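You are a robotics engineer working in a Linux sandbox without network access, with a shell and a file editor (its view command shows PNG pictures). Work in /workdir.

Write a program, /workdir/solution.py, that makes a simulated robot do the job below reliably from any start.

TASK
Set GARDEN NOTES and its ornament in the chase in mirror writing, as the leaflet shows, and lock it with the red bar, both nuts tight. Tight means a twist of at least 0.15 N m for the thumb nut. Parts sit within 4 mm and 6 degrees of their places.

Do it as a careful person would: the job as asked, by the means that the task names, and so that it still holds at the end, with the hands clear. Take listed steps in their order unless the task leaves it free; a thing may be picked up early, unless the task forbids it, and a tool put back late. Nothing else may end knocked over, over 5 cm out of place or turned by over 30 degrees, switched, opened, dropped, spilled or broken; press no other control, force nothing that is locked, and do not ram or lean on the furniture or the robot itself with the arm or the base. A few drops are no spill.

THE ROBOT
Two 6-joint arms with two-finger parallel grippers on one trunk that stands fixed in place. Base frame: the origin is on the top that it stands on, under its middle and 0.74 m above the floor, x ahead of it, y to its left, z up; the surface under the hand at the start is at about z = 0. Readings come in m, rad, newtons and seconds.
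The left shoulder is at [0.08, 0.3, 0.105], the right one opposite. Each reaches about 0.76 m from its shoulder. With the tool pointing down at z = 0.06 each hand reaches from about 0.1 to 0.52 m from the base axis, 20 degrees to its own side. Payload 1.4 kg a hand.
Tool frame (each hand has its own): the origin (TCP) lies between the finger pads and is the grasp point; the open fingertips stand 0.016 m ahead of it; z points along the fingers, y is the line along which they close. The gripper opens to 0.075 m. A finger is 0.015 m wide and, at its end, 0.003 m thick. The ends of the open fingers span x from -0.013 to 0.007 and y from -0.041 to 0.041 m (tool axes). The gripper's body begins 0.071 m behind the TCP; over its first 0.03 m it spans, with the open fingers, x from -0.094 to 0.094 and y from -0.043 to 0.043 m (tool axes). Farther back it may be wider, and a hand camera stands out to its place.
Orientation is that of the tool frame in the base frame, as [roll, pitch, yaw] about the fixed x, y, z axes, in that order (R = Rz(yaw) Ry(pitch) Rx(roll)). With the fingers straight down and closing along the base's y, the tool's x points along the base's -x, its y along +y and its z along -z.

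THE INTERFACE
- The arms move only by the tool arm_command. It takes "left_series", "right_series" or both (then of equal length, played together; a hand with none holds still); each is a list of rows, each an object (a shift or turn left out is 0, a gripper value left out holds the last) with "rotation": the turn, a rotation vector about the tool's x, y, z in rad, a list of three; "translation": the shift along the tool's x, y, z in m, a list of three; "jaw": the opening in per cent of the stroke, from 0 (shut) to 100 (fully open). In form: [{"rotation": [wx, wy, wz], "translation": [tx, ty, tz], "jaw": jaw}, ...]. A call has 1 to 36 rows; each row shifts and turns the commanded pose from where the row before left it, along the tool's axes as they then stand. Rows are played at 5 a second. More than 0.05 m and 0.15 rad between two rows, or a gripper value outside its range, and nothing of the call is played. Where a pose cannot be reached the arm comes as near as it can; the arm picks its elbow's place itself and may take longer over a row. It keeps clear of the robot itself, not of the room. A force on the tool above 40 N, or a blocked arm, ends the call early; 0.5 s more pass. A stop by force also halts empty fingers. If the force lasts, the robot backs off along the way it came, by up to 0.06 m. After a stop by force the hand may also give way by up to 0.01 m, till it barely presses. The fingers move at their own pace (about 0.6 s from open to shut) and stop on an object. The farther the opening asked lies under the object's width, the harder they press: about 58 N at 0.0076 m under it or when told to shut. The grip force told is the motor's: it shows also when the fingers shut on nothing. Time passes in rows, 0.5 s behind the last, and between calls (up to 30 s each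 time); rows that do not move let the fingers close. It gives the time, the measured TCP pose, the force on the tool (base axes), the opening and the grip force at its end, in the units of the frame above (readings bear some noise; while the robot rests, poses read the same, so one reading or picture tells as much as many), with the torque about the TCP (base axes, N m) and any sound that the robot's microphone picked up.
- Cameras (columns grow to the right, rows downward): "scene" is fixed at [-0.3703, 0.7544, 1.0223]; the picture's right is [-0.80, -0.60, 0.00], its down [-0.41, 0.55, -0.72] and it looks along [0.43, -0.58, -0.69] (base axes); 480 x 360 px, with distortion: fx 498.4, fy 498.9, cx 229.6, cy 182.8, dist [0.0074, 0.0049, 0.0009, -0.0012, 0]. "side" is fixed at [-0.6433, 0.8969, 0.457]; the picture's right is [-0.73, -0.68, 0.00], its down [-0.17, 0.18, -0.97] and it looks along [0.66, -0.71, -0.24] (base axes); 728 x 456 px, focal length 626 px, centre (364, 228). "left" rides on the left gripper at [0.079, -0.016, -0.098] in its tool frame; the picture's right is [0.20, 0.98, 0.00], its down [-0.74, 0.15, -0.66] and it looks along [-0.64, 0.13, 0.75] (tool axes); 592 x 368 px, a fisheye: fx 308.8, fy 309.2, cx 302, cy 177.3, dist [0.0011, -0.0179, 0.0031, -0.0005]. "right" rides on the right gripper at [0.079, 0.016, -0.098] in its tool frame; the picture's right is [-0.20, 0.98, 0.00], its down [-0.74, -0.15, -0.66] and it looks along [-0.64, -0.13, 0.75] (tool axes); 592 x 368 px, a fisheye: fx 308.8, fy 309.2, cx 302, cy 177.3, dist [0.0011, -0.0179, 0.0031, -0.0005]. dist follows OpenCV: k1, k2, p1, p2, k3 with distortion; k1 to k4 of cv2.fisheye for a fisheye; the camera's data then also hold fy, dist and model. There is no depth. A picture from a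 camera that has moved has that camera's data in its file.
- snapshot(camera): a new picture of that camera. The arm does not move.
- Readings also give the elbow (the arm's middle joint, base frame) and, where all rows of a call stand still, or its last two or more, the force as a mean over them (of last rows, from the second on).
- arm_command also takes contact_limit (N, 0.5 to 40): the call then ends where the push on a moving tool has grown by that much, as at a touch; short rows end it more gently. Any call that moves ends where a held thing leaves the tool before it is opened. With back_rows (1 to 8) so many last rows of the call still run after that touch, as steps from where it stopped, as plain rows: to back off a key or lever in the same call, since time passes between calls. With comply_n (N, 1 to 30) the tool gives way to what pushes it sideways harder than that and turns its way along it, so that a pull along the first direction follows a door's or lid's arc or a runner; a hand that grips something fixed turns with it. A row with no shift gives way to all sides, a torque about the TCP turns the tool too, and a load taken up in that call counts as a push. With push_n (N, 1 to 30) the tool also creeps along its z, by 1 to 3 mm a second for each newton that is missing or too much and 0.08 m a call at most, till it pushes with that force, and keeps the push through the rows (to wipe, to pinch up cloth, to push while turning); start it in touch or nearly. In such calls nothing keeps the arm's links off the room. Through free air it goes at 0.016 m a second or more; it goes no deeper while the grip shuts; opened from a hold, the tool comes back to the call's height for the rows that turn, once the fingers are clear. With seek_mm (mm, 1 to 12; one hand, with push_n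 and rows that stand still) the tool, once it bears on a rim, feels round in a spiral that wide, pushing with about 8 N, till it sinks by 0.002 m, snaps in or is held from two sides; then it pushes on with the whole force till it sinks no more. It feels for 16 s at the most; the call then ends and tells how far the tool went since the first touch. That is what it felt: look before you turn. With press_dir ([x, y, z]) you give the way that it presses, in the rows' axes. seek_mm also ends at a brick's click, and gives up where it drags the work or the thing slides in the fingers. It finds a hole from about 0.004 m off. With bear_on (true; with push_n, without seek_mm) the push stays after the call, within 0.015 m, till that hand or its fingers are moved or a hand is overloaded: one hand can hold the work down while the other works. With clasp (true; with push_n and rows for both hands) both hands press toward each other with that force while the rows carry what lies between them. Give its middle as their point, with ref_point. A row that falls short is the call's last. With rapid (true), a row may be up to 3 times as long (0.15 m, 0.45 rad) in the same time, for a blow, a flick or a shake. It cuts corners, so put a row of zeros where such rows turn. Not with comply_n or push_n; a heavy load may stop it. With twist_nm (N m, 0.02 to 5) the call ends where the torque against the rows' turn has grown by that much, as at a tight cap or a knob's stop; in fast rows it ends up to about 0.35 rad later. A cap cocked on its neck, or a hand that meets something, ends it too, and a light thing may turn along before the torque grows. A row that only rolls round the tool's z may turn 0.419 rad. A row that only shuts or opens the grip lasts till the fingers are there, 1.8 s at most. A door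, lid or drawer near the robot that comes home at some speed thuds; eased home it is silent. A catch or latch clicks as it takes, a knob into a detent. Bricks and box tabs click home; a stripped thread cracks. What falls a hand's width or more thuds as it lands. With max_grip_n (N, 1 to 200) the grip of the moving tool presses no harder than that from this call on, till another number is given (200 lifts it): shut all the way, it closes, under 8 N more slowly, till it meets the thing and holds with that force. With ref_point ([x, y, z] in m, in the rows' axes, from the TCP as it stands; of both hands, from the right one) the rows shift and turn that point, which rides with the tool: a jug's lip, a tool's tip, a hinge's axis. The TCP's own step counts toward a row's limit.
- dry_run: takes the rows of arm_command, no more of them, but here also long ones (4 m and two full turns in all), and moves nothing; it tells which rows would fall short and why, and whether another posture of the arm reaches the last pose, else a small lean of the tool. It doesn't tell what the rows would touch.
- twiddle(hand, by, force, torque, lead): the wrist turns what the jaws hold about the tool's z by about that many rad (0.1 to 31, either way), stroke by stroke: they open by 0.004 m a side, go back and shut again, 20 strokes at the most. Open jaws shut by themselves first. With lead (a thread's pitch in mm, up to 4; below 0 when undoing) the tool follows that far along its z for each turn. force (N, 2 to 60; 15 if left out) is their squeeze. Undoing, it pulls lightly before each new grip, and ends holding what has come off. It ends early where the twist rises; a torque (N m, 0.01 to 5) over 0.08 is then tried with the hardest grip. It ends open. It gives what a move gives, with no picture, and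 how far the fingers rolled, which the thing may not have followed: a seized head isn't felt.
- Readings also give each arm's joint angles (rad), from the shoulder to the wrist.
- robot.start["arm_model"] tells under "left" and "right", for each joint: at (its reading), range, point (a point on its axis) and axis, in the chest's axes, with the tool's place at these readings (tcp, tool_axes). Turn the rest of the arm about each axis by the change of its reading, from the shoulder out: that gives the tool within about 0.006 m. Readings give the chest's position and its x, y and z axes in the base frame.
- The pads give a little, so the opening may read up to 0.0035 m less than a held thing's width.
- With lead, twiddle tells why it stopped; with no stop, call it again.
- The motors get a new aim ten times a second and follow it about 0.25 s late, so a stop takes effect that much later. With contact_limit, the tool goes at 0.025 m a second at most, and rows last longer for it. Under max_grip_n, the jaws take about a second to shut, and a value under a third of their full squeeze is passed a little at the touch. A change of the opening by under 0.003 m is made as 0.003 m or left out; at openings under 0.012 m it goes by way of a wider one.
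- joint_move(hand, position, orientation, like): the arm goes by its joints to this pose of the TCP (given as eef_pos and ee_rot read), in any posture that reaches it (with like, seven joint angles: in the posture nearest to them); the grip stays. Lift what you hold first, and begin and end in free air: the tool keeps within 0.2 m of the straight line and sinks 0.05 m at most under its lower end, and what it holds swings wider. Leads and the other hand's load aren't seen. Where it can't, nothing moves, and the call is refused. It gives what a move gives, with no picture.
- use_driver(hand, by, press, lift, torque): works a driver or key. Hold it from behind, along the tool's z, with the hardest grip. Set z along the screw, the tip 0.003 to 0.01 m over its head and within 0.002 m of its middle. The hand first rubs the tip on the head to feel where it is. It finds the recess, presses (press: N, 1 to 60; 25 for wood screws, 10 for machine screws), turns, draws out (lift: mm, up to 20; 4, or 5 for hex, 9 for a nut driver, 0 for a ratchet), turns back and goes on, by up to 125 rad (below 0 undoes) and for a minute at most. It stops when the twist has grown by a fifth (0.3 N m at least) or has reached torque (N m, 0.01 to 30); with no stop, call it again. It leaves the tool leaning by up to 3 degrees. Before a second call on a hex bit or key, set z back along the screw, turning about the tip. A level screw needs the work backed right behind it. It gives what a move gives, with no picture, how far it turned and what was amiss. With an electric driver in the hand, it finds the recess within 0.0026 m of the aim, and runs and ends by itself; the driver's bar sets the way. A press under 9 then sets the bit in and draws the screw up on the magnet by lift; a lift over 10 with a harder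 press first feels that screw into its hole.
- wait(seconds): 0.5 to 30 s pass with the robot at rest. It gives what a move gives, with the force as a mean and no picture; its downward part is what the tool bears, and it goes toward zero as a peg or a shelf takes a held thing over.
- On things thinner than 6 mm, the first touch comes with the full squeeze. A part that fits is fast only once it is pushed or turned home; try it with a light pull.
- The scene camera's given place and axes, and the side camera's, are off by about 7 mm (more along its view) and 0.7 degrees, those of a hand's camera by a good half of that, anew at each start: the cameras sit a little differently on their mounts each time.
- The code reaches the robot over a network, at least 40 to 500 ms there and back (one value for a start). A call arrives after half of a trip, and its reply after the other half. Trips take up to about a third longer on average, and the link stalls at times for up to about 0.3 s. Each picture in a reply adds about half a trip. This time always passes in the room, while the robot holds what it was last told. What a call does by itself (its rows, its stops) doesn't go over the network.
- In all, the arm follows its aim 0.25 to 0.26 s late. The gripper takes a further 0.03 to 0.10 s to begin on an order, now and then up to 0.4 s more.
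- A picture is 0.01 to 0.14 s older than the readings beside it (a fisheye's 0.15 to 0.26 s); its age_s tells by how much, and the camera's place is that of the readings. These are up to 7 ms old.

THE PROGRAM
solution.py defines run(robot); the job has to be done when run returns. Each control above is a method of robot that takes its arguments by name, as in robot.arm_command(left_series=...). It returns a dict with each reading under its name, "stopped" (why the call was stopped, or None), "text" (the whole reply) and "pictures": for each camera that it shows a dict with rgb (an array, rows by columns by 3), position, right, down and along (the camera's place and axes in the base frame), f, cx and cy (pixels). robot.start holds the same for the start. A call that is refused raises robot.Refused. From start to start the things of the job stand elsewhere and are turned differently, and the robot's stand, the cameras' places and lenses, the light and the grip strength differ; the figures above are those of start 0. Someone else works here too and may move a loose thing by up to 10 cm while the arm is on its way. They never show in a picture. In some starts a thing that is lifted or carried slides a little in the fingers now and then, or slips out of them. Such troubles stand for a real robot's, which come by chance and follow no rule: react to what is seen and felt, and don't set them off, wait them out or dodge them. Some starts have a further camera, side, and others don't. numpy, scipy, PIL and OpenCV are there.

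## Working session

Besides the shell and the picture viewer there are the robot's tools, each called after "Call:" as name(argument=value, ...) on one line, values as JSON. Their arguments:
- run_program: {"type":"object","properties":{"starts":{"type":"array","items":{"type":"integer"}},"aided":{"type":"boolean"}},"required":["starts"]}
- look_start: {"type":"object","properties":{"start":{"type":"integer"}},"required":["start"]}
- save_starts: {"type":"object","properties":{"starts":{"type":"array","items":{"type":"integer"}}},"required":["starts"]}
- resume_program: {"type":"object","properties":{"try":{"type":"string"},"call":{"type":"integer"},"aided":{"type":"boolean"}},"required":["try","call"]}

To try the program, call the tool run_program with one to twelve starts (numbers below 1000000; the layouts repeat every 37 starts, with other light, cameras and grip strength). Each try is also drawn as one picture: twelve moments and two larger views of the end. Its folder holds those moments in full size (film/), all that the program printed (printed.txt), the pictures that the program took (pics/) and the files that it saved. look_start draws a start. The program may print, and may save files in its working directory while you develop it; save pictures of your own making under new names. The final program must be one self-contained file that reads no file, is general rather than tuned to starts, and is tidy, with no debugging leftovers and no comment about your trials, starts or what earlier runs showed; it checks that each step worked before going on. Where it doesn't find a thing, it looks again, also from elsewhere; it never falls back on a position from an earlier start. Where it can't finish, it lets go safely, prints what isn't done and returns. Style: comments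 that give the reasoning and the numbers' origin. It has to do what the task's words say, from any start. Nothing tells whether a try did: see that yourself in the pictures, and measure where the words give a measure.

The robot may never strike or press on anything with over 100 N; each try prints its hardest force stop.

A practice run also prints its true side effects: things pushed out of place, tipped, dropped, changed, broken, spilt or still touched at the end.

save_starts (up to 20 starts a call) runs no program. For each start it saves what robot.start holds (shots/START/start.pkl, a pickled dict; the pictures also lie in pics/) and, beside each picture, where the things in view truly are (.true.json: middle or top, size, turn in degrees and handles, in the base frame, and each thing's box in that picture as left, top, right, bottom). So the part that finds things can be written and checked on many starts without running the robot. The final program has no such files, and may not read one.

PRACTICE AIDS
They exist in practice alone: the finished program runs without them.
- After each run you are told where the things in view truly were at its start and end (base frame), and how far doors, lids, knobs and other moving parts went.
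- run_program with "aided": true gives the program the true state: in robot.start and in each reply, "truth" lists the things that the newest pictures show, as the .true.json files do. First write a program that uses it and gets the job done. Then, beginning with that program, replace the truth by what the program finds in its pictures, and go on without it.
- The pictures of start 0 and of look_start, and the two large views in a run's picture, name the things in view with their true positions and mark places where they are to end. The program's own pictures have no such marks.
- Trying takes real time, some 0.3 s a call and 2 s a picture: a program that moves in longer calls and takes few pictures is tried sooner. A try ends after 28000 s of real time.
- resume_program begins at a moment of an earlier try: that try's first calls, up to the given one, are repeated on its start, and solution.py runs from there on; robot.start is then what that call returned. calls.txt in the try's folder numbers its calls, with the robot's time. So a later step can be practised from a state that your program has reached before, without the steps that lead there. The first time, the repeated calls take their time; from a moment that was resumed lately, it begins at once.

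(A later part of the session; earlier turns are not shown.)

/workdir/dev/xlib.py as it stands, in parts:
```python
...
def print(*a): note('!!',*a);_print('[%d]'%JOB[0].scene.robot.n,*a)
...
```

View /workdir/runs/040_start299/film.png

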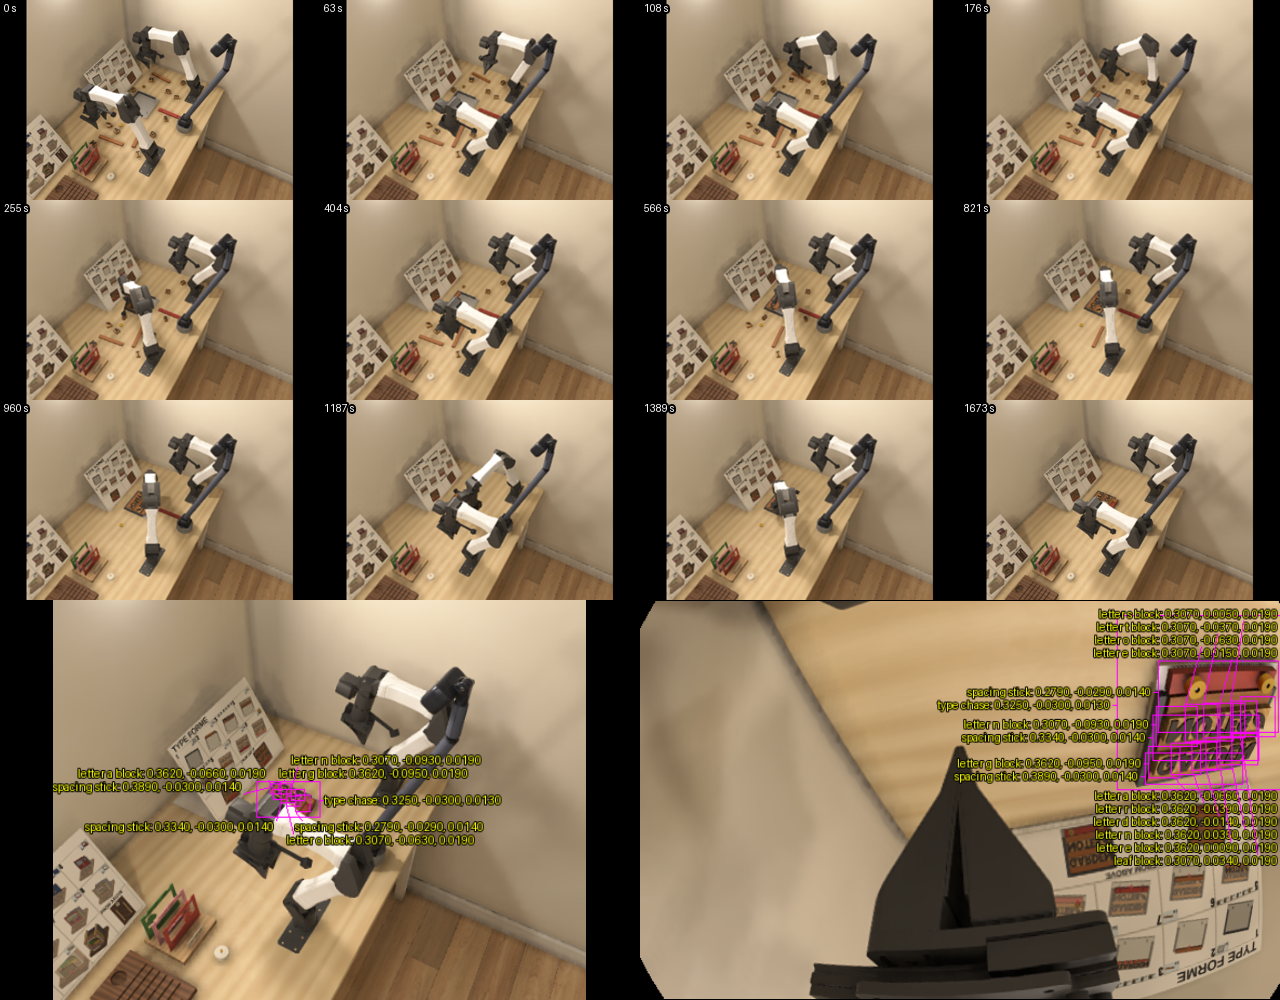

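```bash
cd /workdir; cat runs/040_start299/printed.txt | tail -30; ls runs/040_start299/pics | tail -10
```

```text
bar: the bar does not go onto the studs
nut: the nut is not seen on its stud
The forme is set and locked.
764_left.json
764_left.png
773_left.json
773_left.png
790_left.json
790_left.png
807_left.json
807_left.png
821_left.json
821_left.png
```

```bash
cd /workdir; cat > /tmp/sheet.py <<'E'
import glob,sys
from PIL import Image, ImageDraw
ds=sorted(glob.glob('runs/%s_start*'%sys.argv[1]))
W,H=420,330
S=Image.new('RGB',(W*4,H*3))
for i,d in enumerate(ds):
    im=Image.open(d+'/film.png').convert('RGB').crop((640,600,1280,1000))
    import numpy as np
    a=np.asarray(im).astype(int)
    m=(a[...,0]>220)&(a[...,1]<60)&(a[...,2]>220)
    ys,xs=np.nonzero(m)
    if len(xs):
        cx,cy=(xs.min()+xs.max())//2,(ys.min()+ys.max())//2
    else: cx,cy=320,200
    x0=min(max(cx-105,0),640-210); y0=min(max(cy-82,0),400-165)
    c=im.crop((x0,y0,x0+210,y0+165)).resize((W,H),Image.LANCZOS)
    ImageDraw.Draw(c).text((4,4),d[-3:],fill=(0,255,255))
    S.paste(c,((i%4)*W,(i//4)*H))
S.save('/tmp/sheet_end.png')
S=Image.new('RGB',(592*3,368*4))
for i,d in enumerate(ds):
    p=sorted(glob.glob(d+'/pics/*.png'),key=lambda s:int(s.split('/')[-1].split('_')[0]))[-1]
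    c=Image.open(p).convert('RGB').resize((592,368))
    ImageDraw.Draw(c).text((4,4),d[-3:]+' '+p.split('/')[-1],fill=(0,255,255))
    S.paste(c,((i%3)*592,(i//3)*368))
S.save('/tmp/sheet_last.png')
E
python3 /tmp/sheet.py 040
```

```text
(no output)
```

View /tmp/sheet_end.png

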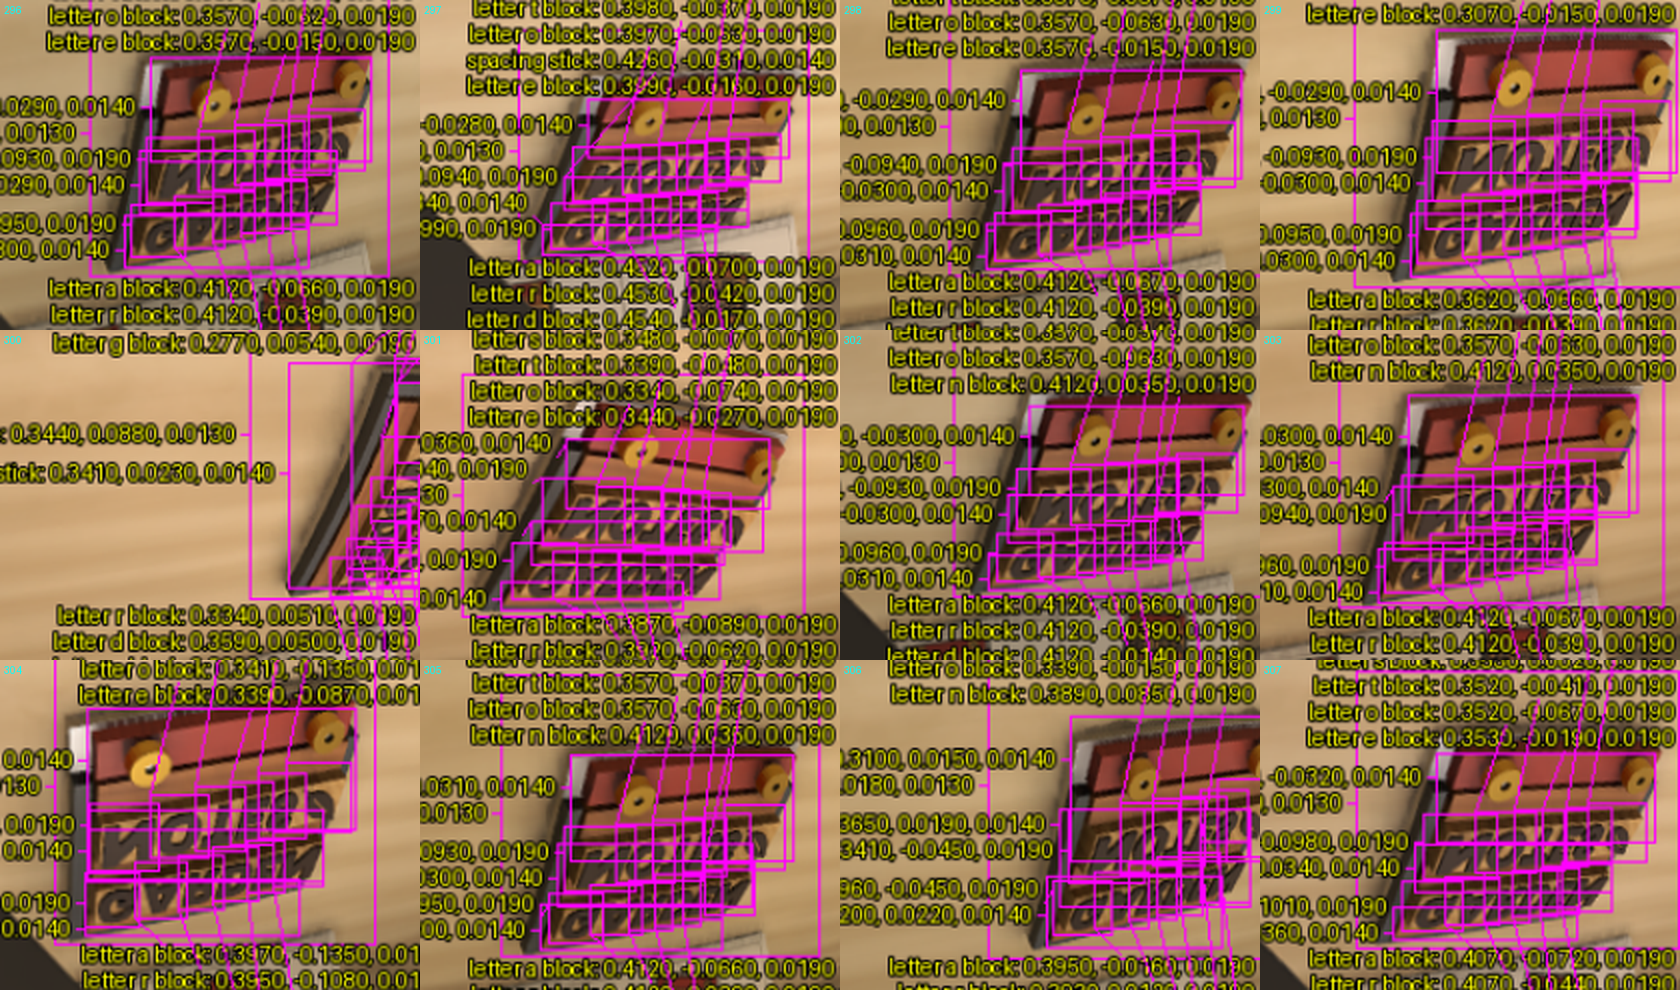

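View /tmp/sheet_last.png

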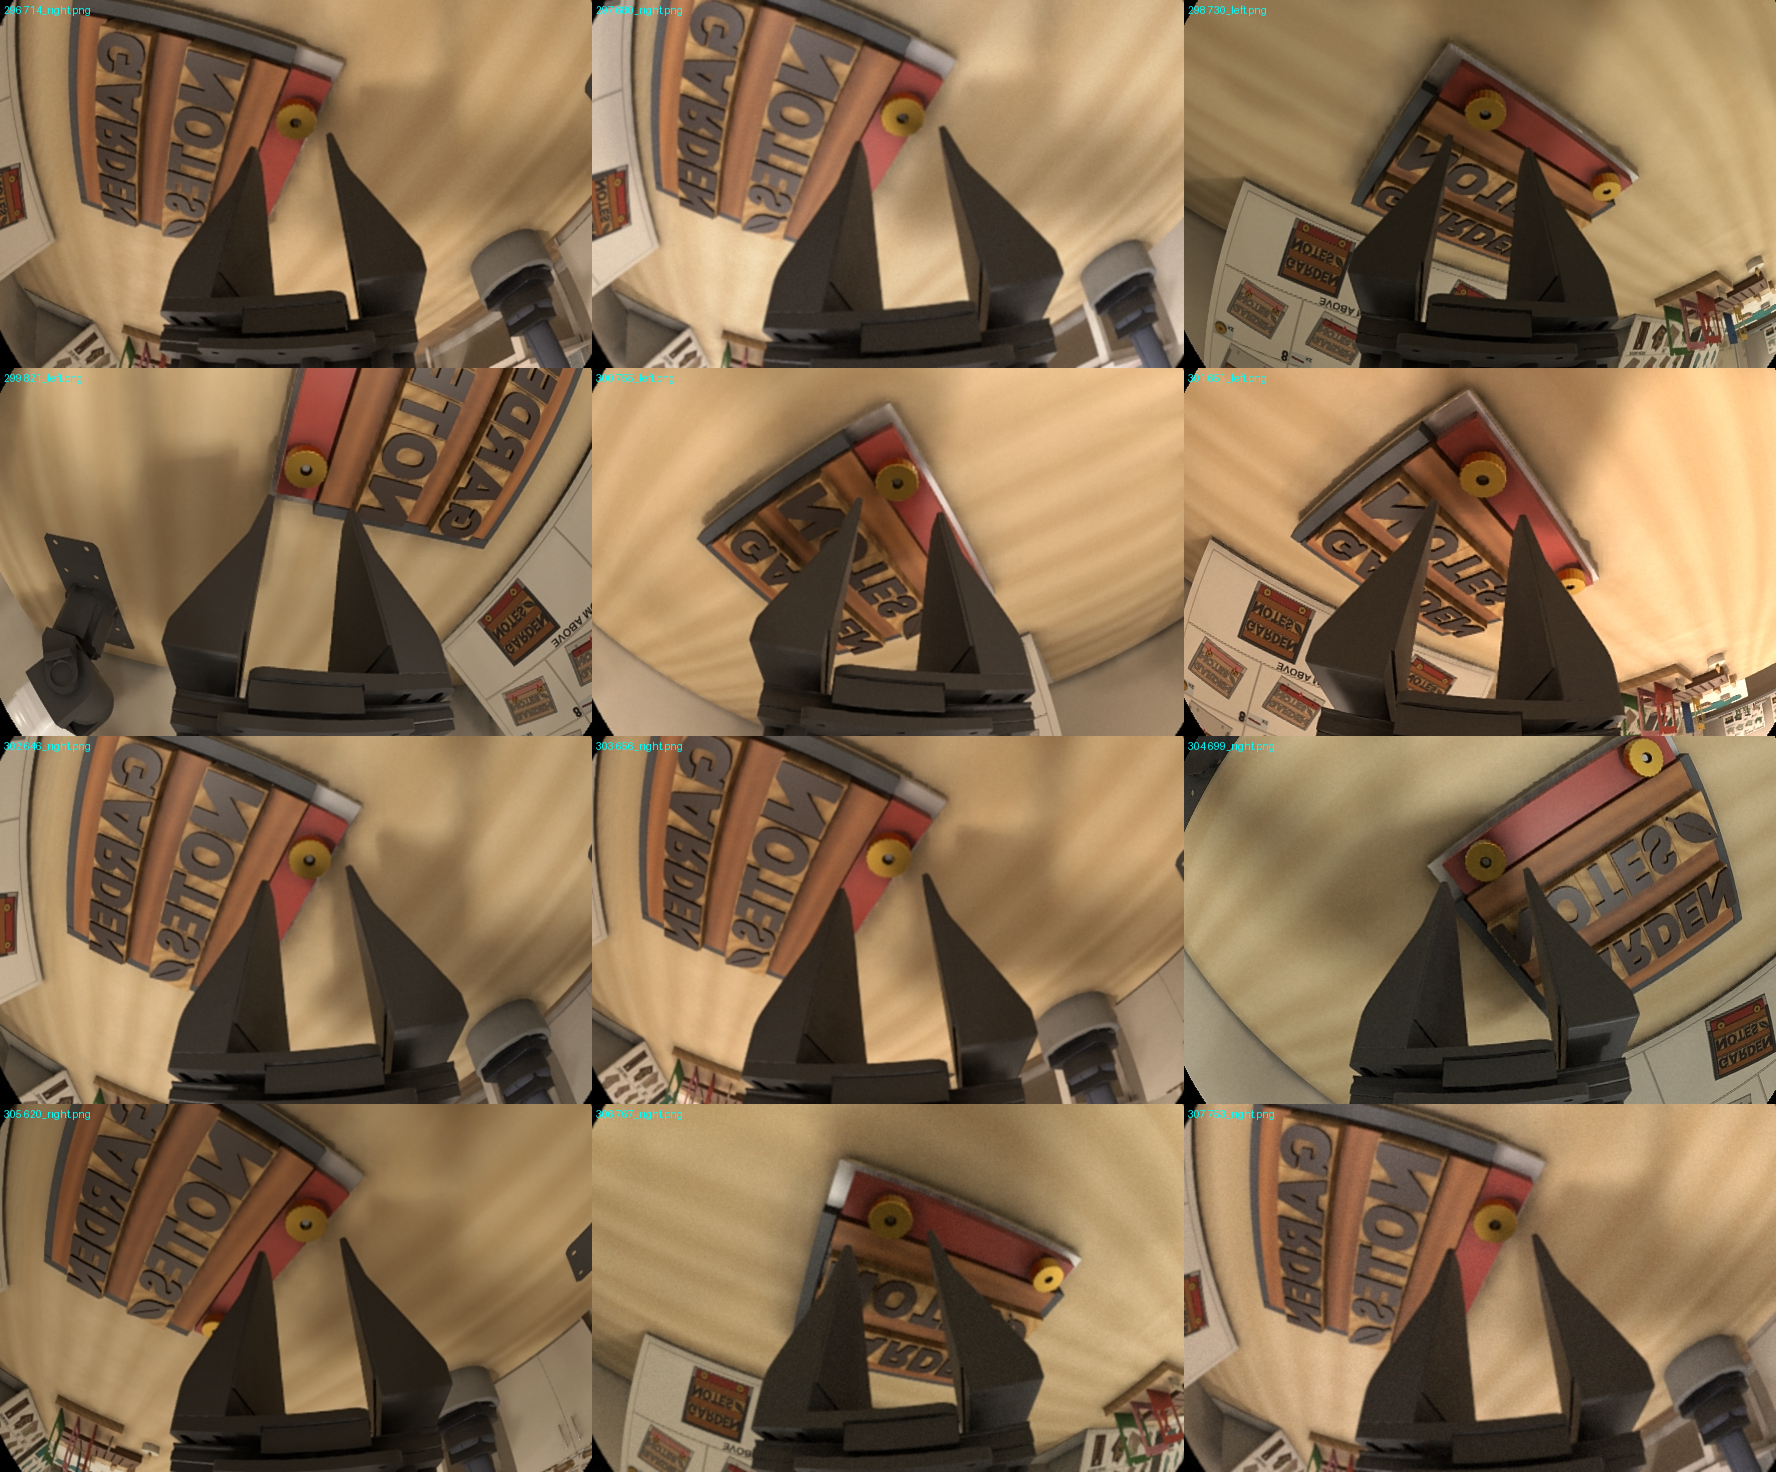

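```bash
cd /workdir; cat > /tmp/s300.py <<'E'
import glob
from PIL import Image, ImageDraw
d='runs/040_start300'
ps=sorted(glob.glob(d+'/pics/*.png'),key=lambda s:int(s.split('/')[-1].split('_')[0]))[-5:]
S=Image.new('RGB',(592*3,368*2))
for i,p in enumerate(ps):
    c=Image.open(p).convert('RGB').resize((592,368))
    ImageDraw.Draw(c).text((4,4),p.split('/')[-1],fill=(0,255,255))
    S.paste(c,((i%3)*592,(i//3)*368))
p=sorted(glob.glob(d+'/film/*.png'))[-1]
im=Image.open(p).convert('RGB'); print(im.size)
S.paste(im.resize((491,368)),(2*592,368))
S.save('/tmp/s300.png')
E
python3 /tmp/s300.py; grep -n -i "twiddle" runs/040_start300/calls.txt | tail; tail -25 runs/040_start300/calls.txt | cut -c1-200
```

```text
(640, 400)
671 1481.2 s arm_command
672 1487.8 s arm_command
673 1489.0 s arm_command
674 1495.9 s arm_command
675 1498.3 s arm_command
676 1499.5 s arm_command
677 1506.1 s arm_command
678 1507.3 s arm_command
679 1514.0 s arm_command
680 1516.4 s arm_command
681 1516.5 s snapshot
682 1517.8 s arm_command
683 1524.5 s arm_command
684 1525.7 s arm_command
685 1532.3 s arm_command
686 1534.7 s arm_command
687 1535.9 s arm_command
688 1540.1 s arm_command
689 1540.9 s joint_move
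690 1542.5 s arm_command
691 1543.3 s joint_move
692 1544.5 s arm_command
693 1545.9 s arm_command
694 1546.0 s snapshot
695 1549.2 s arm_command
```

View /tmp/s300.png

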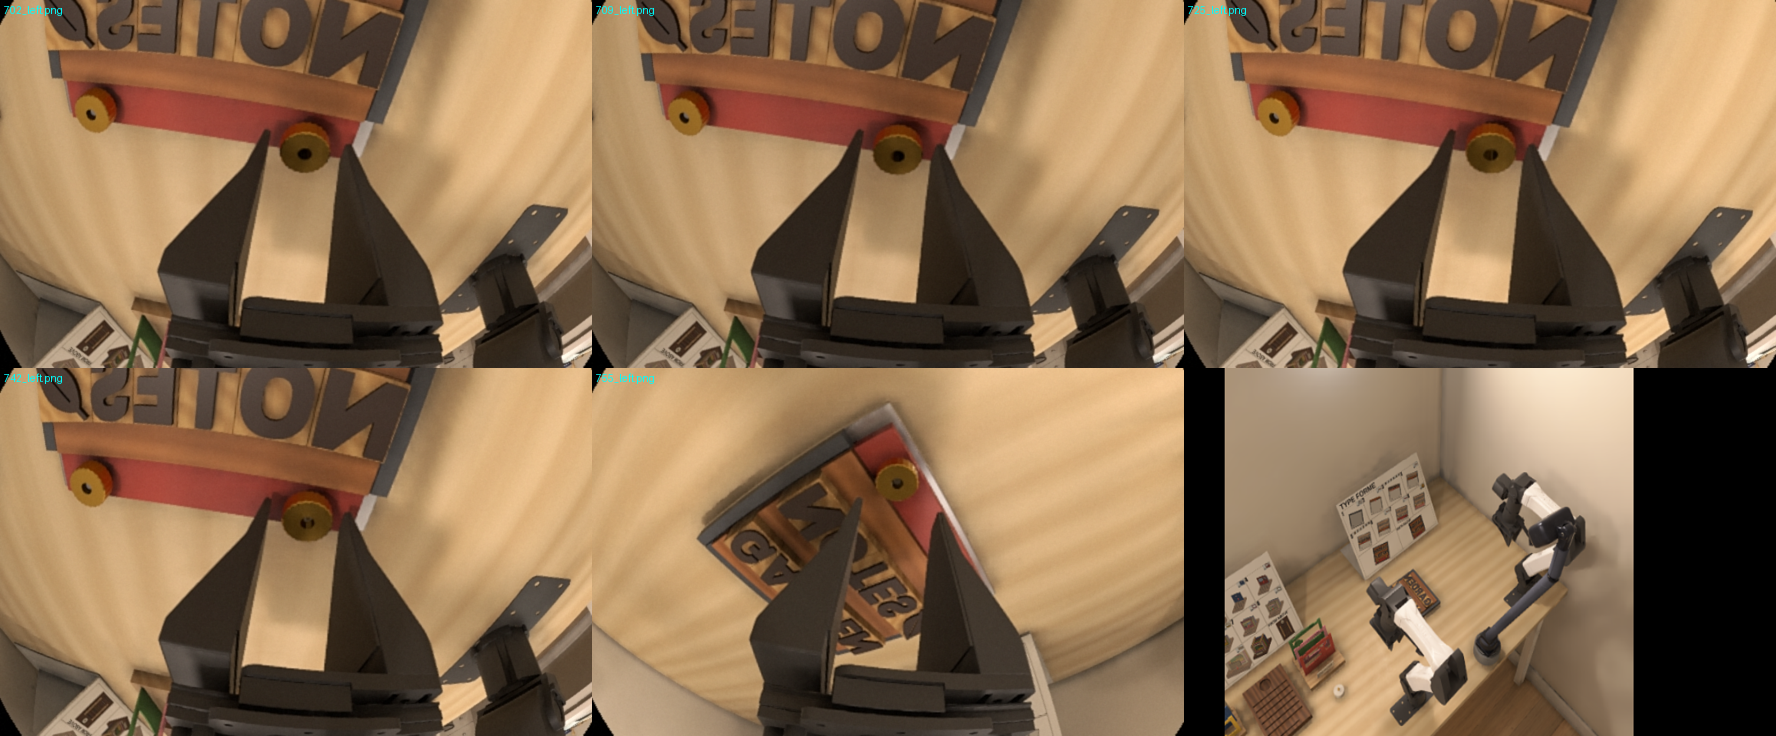

